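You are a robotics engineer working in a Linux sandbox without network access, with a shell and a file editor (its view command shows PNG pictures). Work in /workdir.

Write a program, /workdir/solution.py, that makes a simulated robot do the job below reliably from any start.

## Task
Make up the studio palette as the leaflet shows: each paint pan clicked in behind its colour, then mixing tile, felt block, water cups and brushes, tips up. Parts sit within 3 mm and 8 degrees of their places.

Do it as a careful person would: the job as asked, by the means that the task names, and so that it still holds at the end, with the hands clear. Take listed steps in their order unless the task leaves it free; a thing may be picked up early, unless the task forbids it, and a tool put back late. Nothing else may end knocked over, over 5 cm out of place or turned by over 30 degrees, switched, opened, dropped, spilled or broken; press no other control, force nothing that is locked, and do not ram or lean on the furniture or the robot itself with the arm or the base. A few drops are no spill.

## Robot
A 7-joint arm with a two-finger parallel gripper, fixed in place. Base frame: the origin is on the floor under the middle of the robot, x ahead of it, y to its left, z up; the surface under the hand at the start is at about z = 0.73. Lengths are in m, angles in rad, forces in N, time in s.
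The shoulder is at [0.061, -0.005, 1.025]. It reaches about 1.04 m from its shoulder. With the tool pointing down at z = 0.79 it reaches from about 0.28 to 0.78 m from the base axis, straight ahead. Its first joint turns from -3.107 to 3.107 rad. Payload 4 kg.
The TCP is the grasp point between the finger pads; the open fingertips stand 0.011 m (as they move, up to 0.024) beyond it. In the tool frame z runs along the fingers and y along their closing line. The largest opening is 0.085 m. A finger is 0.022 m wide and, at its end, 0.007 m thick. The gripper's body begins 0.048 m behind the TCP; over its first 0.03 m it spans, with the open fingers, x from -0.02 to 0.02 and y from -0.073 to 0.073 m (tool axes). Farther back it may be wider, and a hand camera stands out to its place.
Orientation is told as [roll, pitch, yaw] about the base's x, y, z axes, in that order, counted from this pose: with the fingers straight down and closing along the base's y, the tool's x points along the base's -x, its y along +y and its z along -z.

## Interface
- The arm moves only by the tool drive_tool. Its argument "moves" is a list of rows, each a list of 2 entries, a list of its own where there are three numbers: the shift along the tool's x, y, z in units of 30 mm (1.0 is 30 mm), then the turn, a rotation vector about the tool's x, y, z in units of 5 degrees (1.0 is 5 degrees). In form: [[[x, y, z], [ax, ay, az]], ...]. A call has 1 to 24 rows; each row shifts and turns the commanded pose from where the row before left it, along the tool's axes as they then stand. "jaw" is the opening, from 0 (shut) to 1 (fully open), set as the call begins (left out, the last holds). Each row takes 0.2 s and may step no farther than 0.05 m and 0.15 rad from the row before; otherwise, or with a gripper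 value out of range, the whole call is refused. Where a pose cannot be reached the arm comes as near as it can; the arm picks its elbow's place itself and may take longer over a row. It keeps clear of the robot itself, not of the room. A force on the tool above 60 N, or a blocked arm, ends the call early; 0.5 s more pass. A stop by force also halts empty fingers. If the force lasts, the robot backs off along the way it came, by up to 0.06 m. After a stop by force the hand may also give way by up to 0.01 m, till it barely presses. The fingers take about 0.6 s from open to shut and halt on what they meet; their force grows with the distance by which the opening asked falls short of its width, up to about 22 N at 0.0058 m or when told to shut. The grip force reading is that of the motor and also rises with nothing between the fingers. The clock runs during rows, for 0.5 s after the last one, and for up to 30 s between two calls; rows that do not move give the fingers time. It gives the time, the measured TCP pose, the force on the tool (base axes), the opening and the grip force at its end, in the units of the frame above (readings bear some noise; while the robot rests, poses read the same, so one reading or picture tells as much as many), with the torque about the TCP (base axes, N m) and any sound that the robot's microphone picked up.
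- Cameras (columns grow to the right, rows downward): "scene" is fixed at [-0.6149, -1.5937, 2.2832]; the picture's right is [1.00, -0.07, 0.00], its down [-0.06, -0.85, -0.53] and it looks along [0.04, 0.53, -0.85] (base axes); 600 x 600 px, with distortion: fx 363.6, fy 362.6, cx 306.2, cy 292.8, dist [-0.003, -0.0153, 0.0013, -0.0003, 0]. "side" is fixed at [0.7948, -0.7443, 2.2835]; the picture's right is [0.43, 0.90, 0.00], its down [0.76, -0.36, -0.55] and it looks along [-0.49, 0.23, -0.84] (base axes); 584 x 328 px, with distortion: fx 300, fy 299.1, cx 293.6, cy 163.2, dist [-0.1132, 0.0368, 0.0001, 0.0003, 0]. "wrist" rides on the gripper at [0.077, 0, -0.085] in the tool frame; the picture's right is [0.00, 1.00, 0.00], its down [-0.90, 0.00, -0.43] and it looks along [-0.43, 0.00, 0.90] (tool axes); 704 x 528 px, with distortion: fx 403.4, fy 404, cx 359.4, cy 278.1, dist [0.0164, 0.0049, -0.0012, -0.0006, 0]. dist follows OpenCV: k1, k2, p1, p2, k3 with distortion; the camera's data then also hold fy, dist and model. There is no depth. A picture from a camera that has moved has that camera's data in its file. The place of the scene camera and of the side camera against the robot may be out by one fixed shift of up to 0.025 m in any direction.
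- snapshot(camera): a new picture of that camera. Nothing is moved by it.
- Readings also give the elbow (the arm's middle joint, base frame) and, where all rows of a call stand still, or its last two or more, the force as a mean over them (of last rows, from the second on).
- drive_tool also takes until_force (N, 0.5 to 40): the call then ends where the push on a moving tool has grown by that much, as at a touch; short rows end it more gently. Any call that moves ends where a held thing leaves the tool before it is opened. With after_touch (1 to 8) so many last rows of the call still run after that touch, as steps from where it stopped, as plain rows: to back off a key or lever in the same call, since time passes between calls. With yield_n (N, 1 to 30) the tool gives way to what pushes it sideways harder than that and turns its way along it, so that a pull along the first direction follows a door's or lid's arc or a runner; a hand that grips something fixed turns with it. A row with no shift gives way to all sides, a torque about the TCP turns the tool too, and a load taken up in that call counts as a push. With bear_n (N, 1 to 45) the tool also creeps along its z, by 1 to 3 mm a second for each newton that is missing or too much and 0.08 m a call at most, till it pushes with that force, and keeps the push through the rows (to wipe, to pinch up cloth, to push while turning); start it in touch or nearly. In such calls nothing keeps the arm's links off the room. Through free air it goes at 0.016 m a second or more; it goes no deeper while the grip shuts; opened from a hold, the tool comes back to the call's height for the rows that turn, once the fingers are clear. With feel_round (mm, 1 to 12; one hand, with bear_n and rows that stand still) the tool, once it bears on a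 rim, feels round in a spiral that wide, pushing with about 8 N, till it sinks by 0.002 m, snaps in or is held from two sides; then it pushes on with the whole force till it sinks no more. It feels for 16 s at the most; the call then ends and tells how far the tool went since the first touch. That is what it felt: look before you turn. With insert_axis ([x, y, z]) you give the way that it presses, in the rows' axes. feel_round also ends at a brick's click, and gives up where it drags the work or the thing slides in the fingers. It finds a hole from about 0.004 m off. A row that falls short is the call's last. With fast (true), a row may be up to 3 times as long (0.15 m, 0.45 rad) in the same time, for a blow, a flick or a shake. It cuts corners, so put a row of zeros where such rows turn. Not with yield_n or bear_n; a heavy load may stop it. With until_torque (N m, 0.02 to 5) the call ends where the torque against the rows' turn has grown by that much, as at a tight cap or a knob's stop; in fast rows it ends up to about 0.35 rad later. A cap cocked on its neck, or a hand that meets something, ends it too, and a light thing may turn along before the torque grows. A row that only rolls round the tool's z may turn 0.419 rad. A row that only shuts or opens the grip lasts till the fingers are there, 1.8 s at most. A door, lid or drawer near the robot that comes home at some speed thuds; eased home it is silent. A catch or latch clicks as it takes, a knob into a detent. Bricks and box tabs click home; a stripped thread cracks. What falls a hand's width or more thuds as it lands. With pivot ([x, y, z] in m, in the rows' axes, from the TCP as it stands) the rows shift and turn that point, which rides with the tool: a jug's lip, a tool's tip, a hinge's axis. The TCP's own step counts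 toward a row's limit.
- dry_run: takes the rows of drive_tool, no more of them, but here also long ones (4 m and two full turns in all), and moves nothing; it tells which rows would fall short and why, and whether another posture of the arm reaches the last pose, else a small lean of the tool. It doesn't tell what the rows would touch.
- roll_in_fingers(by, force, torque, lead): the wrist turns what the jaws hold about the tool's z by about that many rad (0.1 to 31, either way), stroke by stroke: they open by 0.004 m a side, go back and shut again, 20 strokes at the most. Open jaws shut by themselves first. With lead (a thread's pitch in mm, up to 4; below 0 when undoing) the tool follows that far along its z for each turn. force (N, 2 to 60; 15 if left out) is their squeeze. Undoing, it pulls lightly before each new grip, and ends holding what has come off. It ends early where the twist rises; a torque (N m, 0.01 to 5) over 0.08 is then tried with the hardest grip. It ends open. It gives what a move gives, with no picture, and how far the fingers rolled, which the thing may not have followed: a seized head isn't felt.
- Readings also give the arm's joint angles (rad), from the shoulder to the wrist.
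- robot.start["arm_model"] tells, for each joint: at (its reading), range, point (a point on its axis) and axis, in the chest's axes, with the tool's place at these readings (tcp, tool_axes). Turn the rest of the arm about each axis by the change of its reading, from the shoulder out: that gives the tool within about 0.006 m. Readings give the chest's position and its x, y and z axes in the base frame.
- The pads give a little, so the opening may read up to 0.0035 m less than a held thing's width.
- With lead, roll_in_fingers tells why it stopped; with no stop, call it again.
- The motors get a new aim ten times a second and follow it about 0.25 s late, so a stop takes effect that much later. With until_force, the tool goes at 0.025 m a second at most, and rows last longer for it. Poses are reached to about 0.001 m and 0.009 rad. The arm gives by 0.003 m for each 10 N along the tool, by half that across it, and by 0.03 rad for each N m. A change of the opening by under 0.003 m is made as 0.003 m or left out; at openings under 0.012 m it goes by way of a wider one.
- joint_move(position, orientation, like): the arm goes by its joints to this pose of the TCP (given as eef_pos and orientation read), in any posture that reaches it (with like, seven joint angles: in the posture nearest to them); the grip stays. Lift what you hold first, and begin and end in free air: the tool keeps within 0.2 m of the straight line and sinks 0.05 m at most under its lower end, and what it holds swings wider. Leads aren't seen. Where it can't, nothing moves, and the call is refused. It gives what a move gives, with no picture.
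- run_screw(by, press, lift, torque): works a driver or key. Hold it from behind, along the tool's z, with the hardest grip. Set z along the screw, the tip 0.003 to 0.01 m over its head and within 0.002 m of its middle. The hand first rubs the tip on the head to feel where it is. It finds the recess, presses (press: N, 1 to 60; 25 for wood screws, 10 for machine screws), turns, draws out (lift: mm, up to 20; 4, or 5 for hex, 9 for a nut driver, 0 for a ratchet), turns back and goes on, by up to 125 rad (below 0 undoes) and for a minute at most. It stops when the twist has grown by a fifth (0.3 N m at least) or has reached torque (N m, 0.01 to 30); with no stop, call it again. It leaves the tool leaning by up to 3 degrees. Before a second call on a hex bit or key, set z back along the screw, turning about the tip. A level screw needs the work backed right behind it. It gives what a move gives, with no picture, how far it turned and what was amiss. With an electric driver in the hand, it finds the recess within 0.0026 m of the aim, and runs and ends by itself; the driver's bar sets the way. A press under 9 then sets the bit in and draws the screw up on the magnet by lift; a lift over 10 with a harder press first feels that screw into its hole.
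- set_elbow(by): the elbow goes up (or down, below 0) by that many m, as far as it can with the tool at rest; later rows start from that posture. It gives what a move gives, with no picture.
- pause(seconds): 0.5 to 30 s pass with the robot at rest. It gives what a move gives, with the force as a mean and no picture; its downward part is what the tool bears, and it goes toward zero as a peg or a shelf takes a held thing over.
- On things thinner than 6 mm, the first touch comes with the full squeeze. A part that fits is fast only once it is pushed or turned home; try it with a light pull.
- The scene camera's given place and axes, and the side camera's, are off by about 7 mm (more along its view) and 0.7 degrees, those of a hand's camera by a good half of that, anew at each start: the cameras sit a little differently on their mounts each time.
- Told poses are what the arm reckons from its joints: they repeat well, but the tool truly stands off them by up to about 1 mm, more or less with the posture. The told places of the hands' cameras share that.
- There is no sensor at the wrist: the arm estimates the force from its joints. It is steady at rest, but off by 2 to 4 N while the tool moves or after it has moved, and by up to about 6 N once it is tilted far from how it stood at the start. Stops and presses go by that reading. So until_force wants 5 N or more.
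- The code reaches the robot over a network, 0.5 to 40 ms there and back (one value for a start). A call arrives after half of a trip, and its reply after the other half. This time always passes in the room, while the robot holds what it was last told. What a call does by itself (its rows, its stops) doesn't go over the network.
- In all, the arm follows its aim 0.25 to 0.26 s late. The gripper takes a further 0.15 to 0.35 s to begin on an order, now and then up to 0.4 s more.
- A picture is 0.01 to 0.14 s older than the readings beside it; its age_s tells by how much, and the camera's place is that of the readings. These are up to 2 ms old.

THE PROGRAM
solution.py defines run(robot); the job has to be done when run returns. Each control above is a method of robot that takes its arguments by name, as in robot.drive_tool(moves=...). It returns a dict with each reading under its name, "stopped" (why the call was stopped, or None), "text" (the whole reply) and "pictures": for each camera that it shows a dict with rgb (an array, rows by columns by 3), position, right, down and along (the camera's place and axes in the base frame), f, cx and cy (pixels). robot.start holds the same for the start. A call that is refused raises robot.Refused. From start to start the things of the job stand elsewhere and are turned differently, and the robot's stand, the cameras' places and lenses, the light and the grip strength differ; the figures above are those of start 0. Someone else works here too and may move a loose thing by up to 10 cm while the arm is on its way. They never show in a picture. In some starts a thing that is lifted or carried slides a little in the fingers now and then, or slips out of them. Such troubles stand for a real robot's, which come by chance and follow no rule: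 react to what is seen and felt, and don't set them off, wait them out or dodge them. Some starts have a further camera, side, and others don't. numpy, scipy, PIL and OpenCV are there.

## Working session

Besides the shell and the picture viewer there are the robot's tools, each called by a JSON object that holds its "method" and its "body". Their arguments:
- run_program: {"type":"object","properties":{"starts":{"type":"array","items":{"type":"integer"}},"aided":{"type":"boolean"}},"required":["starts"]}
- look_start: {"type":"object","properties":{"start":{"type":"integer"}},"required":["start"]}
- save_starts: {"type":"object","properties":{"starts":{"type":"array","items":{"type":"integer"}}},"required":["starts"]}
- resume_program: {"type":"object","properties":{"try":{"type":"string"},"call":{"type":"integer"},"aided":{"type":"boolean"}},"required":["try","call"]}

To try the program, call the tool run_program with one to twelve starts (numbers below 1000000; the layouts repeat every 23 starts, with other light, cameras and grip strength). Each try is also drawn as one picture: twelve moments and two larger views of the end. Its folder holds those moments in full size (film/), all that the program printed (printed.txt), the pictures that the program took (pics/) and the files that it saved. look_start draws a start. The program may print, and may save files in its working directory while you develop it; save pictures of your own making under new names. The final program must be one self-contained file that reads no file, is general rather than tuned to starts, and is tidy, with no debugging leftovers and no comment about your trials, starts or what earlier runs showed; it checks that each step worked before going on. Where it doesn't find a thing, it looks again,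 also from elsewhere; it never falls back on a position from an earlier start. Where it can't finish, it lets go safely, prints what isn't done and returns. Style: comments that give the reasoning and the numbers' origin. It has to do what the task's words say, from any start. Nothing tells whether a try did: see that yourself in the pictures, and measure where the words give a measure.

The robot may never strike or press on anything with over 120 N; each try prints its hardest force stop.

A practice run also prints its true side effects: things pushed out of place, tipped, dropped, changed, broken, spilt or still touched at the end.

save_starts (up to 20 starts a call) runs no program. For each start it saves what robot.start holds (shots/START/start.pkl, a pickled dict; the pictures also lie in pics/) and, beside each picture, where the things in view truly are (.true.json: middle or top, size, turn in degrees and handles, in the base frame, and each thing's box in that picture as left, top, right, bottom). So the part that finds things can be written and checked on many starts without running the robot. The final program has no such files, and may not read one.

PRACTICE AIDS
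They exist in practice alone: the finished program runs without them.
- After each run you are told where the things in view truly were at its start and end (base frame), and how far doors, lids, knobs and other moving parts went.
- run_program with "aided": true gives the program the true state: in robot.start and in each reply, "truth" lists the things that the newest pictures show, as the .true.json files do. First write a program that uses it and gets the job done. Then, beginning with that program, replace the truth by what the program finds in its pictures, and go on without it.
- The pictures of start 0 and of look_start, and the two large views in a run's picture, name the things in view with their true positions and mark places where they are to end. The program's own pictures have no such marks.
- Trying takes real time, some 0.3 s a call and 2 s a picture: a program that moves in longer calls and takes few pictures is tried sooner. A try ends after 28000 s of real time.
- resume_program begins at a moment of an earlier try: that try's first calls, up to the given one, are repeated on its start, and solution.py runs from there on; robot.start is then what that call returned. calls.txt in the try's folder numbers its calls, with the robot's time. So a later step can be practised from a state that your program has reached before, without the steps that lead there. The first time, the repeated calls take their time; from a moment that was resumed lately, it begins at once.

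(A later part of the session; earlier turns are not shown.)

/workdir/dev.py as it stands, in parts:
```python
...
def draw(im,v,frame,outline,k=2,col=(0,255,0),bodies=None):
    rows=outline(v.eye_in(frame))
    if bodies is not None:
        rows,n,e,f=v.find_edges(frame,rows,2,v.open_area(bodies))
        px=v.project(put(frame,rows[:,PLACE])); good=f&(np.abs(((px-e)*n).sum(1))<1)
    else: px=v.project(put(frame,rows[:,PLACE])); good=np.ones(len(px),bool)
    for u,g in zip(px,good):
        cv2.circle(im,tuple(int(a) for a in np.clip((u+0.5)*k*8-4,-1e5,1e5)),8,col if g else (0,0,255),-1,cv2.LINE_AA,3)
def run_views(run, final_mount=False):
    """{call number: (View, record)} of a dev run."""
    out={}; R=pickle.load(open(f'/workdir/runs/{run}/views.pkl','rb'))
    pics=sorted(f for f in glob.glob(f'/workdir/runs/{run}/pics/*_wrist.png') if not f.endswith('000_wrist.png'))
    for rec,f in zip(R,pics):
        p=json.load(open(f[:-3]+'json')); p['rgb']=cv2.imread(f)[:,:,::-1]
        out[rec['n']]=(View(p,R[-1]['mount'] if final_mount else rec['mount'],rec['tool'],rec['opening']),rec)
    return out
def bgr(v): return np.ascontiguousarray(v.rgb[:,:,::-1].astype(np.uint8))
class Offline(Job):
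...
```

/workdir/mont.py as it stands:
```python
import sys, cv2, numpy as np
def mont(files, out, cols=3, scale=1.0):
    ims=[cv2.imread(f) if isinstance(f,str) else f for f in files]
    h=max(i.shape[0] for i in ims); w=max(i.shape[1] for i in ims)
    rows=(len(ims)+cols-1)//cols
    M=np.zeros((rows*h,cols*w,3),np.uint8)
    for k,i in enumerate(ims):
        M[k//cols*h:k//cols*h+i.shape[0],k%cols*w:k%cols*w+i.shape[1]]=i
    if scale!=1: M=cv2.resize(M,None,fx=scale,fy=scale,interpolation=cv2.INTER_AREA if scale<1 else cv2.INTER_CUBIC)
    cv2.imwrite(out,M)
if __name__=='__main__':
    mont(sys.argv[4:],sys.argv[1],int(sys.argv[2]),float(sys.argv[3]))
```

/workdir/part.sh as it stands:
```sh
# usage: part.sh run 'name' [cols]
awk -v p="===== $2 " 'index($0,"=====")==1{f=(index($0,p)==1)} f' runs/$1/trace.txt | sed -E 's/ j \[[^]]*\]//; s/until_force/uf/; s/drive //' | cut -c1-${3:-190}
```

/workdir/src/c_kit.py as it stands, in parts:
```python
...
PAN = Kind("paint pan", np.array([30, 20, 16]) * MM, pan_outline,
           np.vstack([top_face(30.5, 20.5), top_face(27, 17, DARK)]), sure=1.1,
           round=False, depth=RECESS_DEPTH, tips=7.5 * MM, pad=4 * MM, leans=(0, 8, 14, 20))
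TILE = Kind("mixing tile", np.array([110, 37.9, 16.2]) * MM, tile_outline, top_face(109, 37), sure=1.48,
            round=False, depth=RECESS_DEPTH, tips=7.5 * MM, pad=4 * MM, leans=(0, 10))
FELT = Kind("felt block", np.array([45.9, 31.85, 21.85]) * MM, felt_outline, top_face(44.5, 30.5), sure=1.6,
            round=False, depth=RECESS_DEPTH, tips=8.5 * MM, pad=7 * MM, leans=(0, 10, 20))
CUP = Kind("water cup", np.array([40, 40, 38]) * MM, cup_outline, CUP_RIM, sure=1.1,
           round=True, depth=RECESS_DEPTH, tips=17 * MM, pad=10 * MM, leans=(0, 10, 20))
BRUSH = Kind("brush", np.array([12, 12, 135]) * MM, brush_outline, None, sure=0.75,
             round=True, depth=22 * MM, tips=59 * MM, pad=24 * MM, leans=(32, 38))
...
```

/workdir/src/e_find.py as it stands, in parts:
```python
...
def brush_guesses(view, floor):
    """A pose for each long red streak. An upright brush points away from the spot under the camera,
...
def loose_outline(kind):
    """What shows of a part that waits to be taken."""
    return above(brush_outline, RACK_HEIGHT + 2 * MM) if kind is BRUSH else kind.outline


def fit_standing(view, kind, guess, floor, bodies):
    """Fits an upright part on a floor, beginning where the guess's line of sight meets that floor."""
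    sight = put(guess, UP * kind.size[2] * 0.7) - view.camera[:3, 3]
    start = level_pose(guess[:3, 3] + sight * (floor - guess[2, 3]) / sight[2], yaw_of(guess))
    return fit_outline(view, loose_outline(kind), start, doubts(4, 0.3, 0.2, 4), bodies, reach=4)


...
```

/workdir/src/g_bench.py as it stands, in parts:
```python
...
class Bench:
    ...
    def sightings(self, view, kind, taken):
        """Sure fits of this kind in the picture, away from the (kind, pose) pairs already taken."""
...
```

View /workdir/v/a.png

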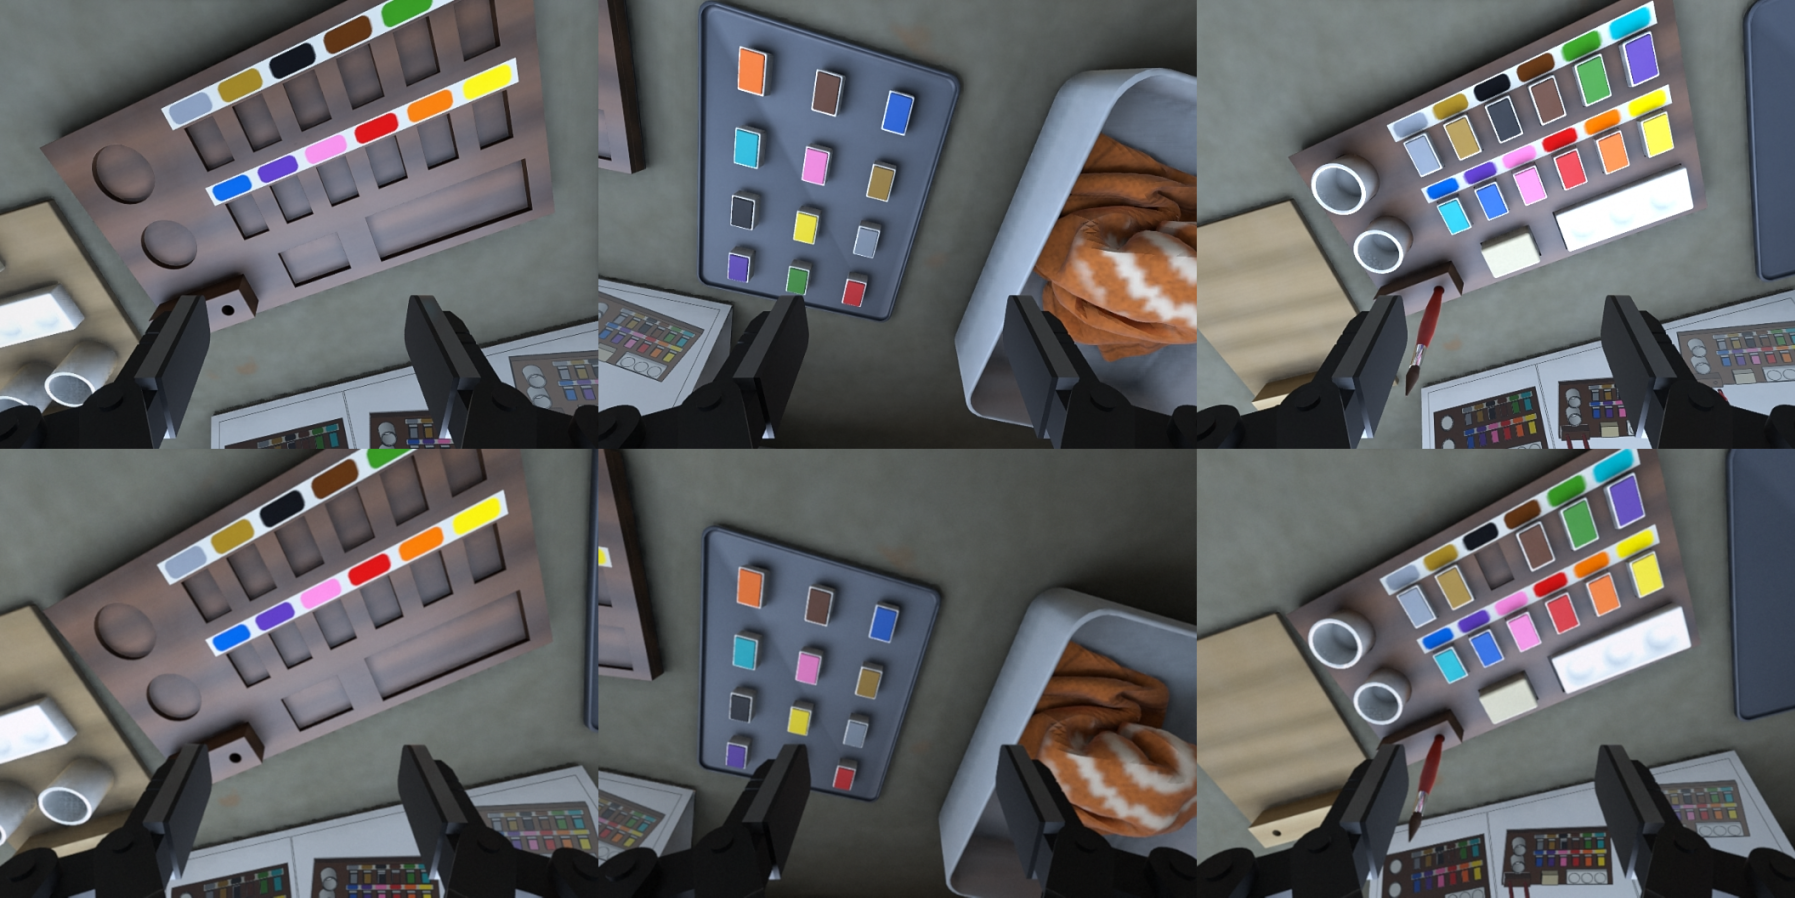

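```bash
cd /workdir; grep "^part paint pan 10" runs/013_start16/trace.txt | cut -c1-100; cat > t8.py <<'E'
from dev import *
ims=[]
for run,sel in [('013_start16',(24,28,30)),('013_start9',None),('013_start12',None),('013_start13',None)]:
    V=run_views(run); ks=[k for k in V if V[k][1]['parts'][0][3] is not None and V[k][1]['parts'][0][0] is None]
    for k in sel or ks[:5]:
        v,r=V[k]; b=Offline(r); taken=[]; im=bgr(v)
        res={K:b.sightings(v,K,taken) for K in (TILE,CUP,FELT,BRUSH,PAN)}
        print(run,k,{K.name[-4:]:len(f) for K,f in res.items() if f})
        for K,F in res.items():
            for f in F: draw(im,v,f,loose_outline(K),1)
        if sel and k!=30 or not sel and k in ks[1:4:2]: ims.append(im)
    if not sel: print([l[:60] for l in open(f'runs/{run}/trace.txt') if l.startswith('part') and 'pan' not in l][:6])
mont(ims,'v/a.png',4,.7)
E
python t8.py
```

```text
part paint pan 10 False ([694.8, 204.6, 735.1], -0.5, 0.1) TRUE black paint pan [0.694, 0.204, 0.742
part paint pan 10 False ([686.4, 284.9, 735.2], -12.3, 0.1) TRUE black paint pan [0.685, 0.284, 0.74
part paint pan 10 False ([686.4, 284.9, 735.2], -12.3, 0.1) TRUE yellow paint pan [0.608, 0.086, 0.7
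part paint pan 10 False ([686.4, 284.9, 735.2], -12.3, 0.1) TRUE yellow paint pan [0.608, 0.086, 0.7
part paint pan 10 False ([686.4, 284.9, 735.2], -12.3, 0.1) TRUE yellow paint pan [0.608, 0.086, 0.7
013_start16 24 {' pan': 12}
013_start16 28 {'tile': 1, ' cup': 2, 'lock': 1, 'rush': 1}
013_start16 30 {'tile': 1, ' cup': 2, 'lock': 1, 'rush': 2}
013_start9 18 {' pan': 12}
013_start9 20 {'tile': 1, ' cup': 2, 'lock': 1}
013_start9 22 {'tile': 1, ' cup': 2, 'lock': 1}
013_start9 25 {'tile': 1, ' cup': 2, 'lock': 1}
013_start9 28 {'lock': 1}
['part mixing tile False ([558.9, -216.4, 738.7], -83.3, 0.2) ', 'part felt block False ([499.8, -223.4, 738.9], -83.3, 0.0) T', 'part water cup 1 False ([614.4, -169.7, 738.9], -0.5, 0.1) T', 'part water cup 2 False ([623.7, -249.1, 738.9], -0.7, 0.1) T', 'part brush 1 True None \n', 'part brush 2 True None \n']
013_start12 18 {' pan': 12}
013_start12 20 {'tile': 1, ' cup': 2, 'lock': 1, 'rush': 1}
013_start12 22 {'tile': 1, ' cup': 2, 'lock': 1}
013_start12 25 {'tile': 1, ' cup': 2}
013_start12 28 {'lock': 1}
['part mixing tile False ([569.1, -208.2, 731.9], -85.8, 0.0) ', 'part felt block False ([501.0, -195.8, 740.0], 16.7, 0.1) TR', 'part water cup 1 False ([630.4, -155.8, 740.1], -2.8, 0.1) T', 'part water cup 2 False ([631.1, -245.1, 740.0], 1.8, 0.1) TR', 'part brush 1 False ([688.1, -165.4, 739.9], 0.4, 0.1) TRUE m', 'part brush 2 False ([693.5, -235.4, 739.9], -1.9, 0.1) TRUE ']
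013_start13 18 {' pan': 12}
013_start13 20 {'tile': 1, ' cup': 2, 'lock': 1, 'rush': 1}
013_start13 22 {'tile': 1, ' cup': 2, 'lock': 1}
013_start13 25 {'tile': 1, ' cup': 2, 'lock': 1}
013_start13 28 {'tile': 1, 'lock': 1}
['part mixing tile False ([567.9, -216.0, 733.6], -80.8, 0.1) ', 'part felt block False ([508.6, -226.4, 737.9], -80.7, 0.0) T', 'part water cup 1 False ([620.7, -167.7, 737.9], -1.8, 0.1) T', 'part water cup 2 False ([633.3, -246.7, 737.9], 1.1, 0.1) TR', 'part brush 1 False ([683.5, -163.1, 737.8], -0.8, 0.1) TRUE ', 'part brush 2 True None \n']
```

View /workdir/v/a.png

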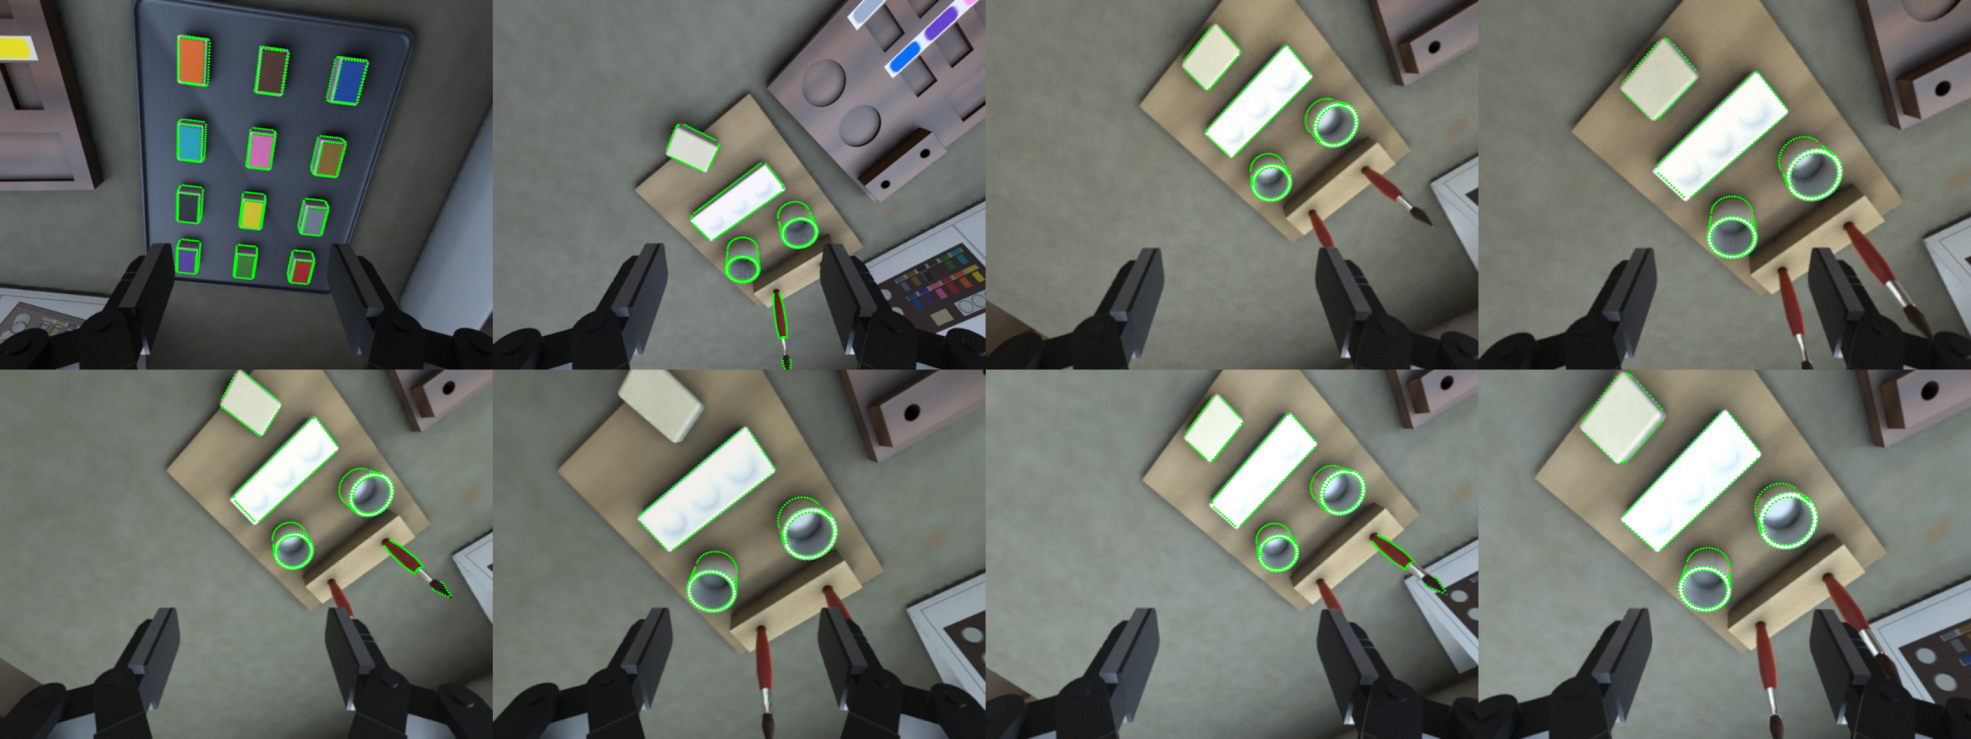

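```bash
cd /workdir; cat > t8.py <<'E'
from dev import *
ims=[]
for run,ks in [('013_start9',(20,22)),('013_start12',(22,)),('013_start13',(22,))]:
    V=run_views(run)
    for k in ks:
        v,r=V[k]; b=Offline(r); im=bgr(v)
        for g,_ in brush_guesses(v,b.desk+.008):
            f=fit_standing(v,BRUSH,g,b.desk+.008,v.hand); print(run,k,np.round(g[:2,3]*1e3),round(f.agreement,2),round(f.in_view,2)); draw(im,v,f.frame,loose_outline(BRUSH),1,bodies=v.hand)
        red=cv2.GaussianBlur(v.redness,(0,0),1)
        ims+=[im,cv2.applyColorMap(np.clip(red*255,0,255).astype(np.uint8),cv2.COLORMAP_JET)]
mont(ims,'v/a.png',4,.7)
E
python t8.py
```

```text
013_start9 20 [ 674. -168.] 0.73 1.0
013_start9 20 [ 681. -235.] 0.94 0.44
013_start9 22 [ 685. -233.] 0.74 1.0
013_start12 22 [ 693. -233.] 0.74 1.0
013_start13 22 [ 694. -229.] 0.74 1.0
```

View /workdir/v/a.png

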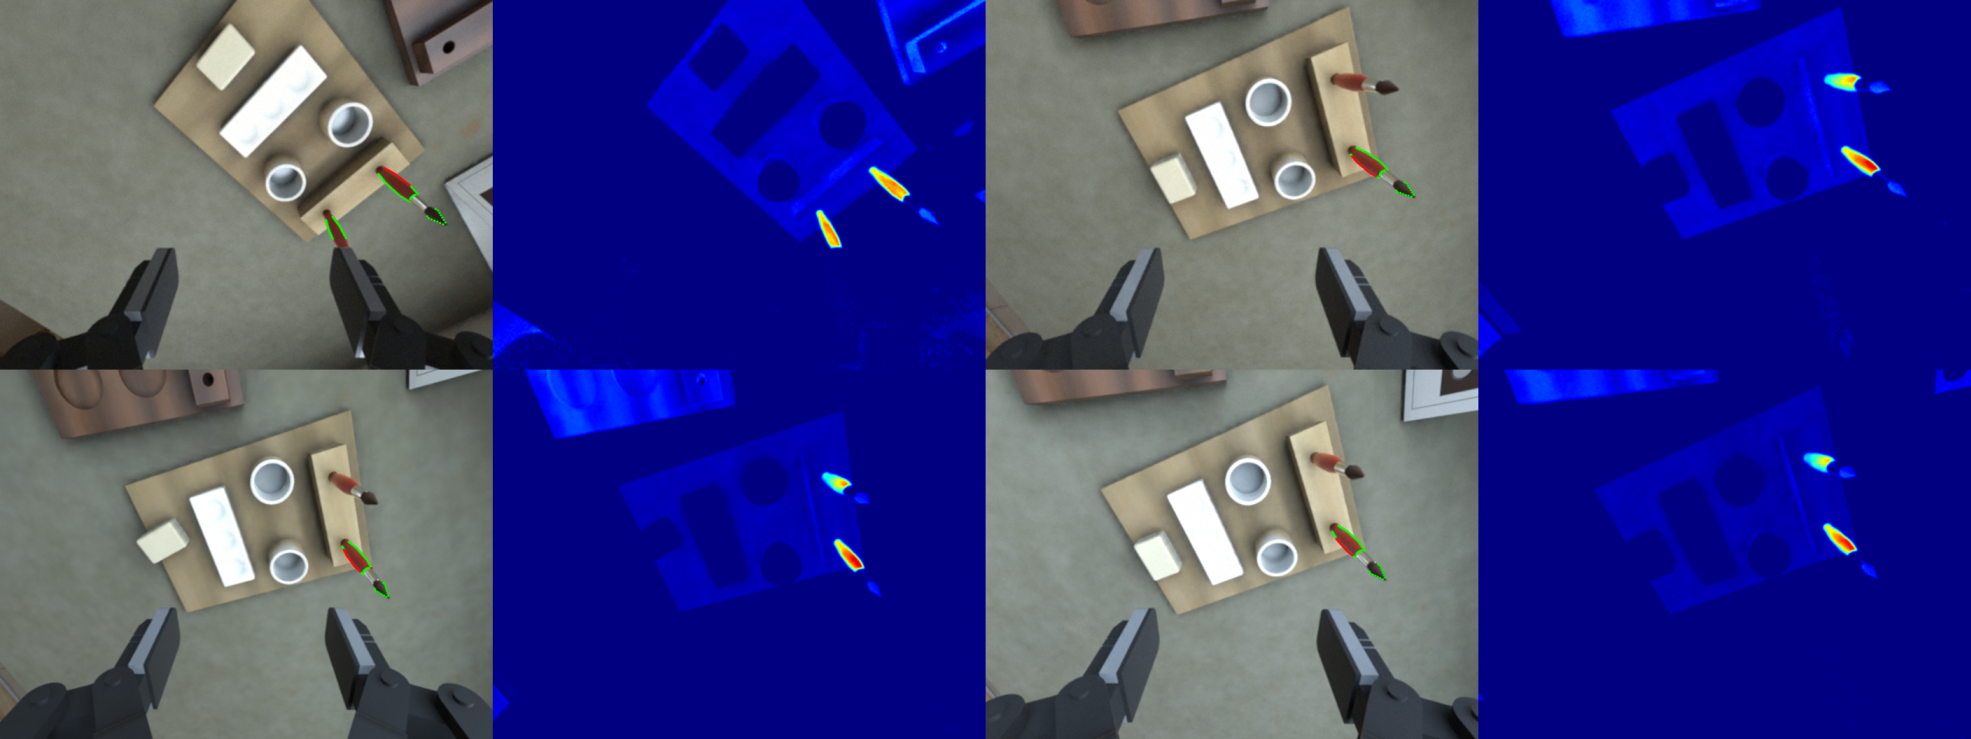

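```bash
cd /workdir; ./part.sh 013_start6 'brush 1' 170 | sed -n 4,24p;  ./part.sh 013_start14 'brush 2' 170 | sed -n 6,24p; cat > t8.py <<'E'
from dev import *
ims=[]
for run in ('013_start6','013_start14'):
    V=run_views(run)
    ks=[k for k in V if V[k][1]['load'] and 'brush' in V[k][1]['load']]; a=list(V)
    k=ks[0] if run.endswith('6') else ks[-1]
    ims+=[bgr(V[k][0]),bgr(V[a[a.index(k)+1]][0]),bgr(V[a[-1]][0])]
mont(ims,'v/a.png',3,.8)
E
python t8.py
```

```text
  #271 t445.9 7 {'jaw': 0.28} [705.4, -177.1, 927.8] [0.2, -32.1, -40.0] F [-0.4, -0.6, 1.9] w 23.6 0.1 
  #272 PICTURE
locate ([705.0, -176.2, 738.4], -39.5, 0.0) moved [-1.0, 0.5, 0.1, -1.0, 0.6, 8.0] [0.98, 0.9, 0.99, 0.99, 0.99] -0.1 TRUE mop brush [0.706, -0.178, 0.805] -93.0 0 [0.738
  #273 t451.0 22 {'uf': 8} [705.2, -176.0, 823.3] [0.2, -32.2, -39.5] F [-0.8, -0.8, 2.3] w 23.6 0.1 
  #274 t452.2 1 {'jaw': 0.0} [705.2, -176.0, 823.4] [0.2, -32.2, -39.5] F [-0.8, -0.8, 2.4] w 11.8 42.5 
  #275 t453.7 5 {} [705.4, -176.5, 883.4] [0.3, -32.2, -39.5] F [0.1, -3.0, 1.5] w 12.2 43.3 
  #276 t455.6 7 {} [609.5, -70.8, 882.5] [0.2, -32.2, -31.3] F [0.6, -3.4, -0.2] w 11.8 42.1 
  #277 PICTURE
track d=[-0.5, -0.1, -0.1, -8.1, -0.0, -2.9] ag 0.96 iv 0.14
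see_load [0.5, -0.8, 0.0, -6.2, 4.3, 0.1] [0.99] TRUE mop brush [0.611, -0.071, 0.865] -85.0 1 [0.797, 0.932]
  #278 t457.5 6 {'uf': 8} [608.9, -69.5, 859.2] [0.6, -32.6, -31.5] F [-0.9, -2.6, 1.1] w 12.2 42.6 
  #279 t462.5 24 {'uf': 6} [608.7, -69.9, 835.4] [0.4, -32.6, -31.4] F [-1.9, -1.6, 3.8] w 11.8 42.5 stopped in row 22: touch
contact foot rel seat [0.55, 0.44, 0.01]
contact foot rel seat [0.55, 0.44, 0.01]
  #280 t463.4 1 {'jaw': 0.28} [609.8, -69.4, 835.1] [0.5, -32.5, -31.4] F [-1.3, -1.8, 2.3] w 23.9 0.2 
  #281 t465.5 8 {} [609.6, -69.7, 939.3] [0.5, -32.6, -31.4] F [0.2, -1.8, 0.7] w 23.9 0.0 
  #282 PICTURE
track d=[0.5, -0.2, -1.1, -4.0, 3.4, 6.9] ag 0.99 iv 0.05
is_home False d=[1.4, -1.4, -0.9, -3.2, -7.3, -20.8] ag 0.27 iv 1.00 TRUE mop brush [0.607, -0.072, 0.818] -84.0 3 [0.75, 0.885]
TROUBLE brush 1 is not in its place d=[1.4, -1.4, -0.9, -3.2, -7.3, -20.8] ag 0.27 iv 1.00
  #283 t466.6 2 {} [609.6, -69.3, 950.0] [0.5, -32.6, -31.4] F [-1.2, -2.0, 0.6] w 23.9 0.1 
locate ([702.4, -222.4, 738.6], -18.5, 0.0) moved [-1.2, 0.6, 0.1, -0.1, 0.9, 35.2] [0.95, 0.96, 0.99, 0.99, 0.99] 0.0 TRUE mop brush [0.702, -0.223, 0.805] -86.0 0 [0.73
  #292 t477.9 22 {'uf': 8} [703.4, -221.9, 823.5] [0.0, -31.9, -18.3] F [0.8, -0.6, 1.3] w 24.1 0.2 
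  #293 t479.1 1 {'jaw': 0.0} [703.3, -222.2, 823.6] [0.0, -31.9, -18.3] F [0.7, -1.0, 1.4] w 11.6 30.6 
  #294 t481.1 7 {} [703.0, -222.0, 913.8] [0.0, -31.9, -18.3] F [-1.2, 0.9, 1.1] w 11.6 30.8 
  #295 t483.7 10 {} [611.4, -75.5, 913.7] [-0.3, -32.0, -36.7] F [0.3, 0.2, 0.4] w 11.6 30.8 
  #296 t484.8 3 {} [611.3, -76.6, 883.6] [-0.3, -32.0, -36.7] F [0.8, -1.0, 0.7] w 11.6 30.7 
  #297 PICTURE
track d=[-0.6, 0.3, -0.6, -4.0, -0.4, -5.9] ag 0.93 iv 0.09
see_load [-0.4, -0.1, -0.0, -8.5, 4.1, -0.1] [0.97] TRUE mop brush [0.61, -0.076, 0.865] -105.0 1 [0.798, 0.933]
  #298 t486.7 6 {'uf': 8} [610.3, -76.7, 859.9] [0.6, -32.0, -37.6] F [0.3, 0.7, 0.7] w 11.6 30.9 
  #299 t492.3 24 {'uf': 6} [610.8, -76.4, 835.6] [0.6, -32.0, -37.6] F [0.0, -0.6, 1.9] w 11.6 30.7 stopped in row 24: touch
contact foot rel seat [-0.38, 0.35, -0.05]
contact foot rel seat [-0.38, 0.35, -0.05]
  #300 t493.5 1 {'jaw': 0.28} [611.1, -77.5, 835.5] [0.6, -32.0, -37.6] F [0.6, -0.7, -0.1] w 23.7 0.1 
  #301 t495.6 8 {} [611.2, -77.5, 940.1] [0.6, -32.0, -37.6] F [0.5, 0.5, 0.0] w 23.7 0.0 
  #302 PICTURE
track d=[-0.0, 0.2, -0.7, -4.4, 0.8, 0.7] ag 0.99 iv 0.06
is_home True d=[-0.7, -1.2, -0.6, 16.8, -21.8, -26.6] ag 0.75 iv 0.99 TRUE mop brush [0.606, -0.073, 0.818] -106.0 4 [0.75, 0.885]
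  #303 t496.7 2 {} [611.0, -77.1, 949.8] [0.6, -32.0, -37.6] F [0.7, 0.8, 0.1] w 23.7 0.0 
```

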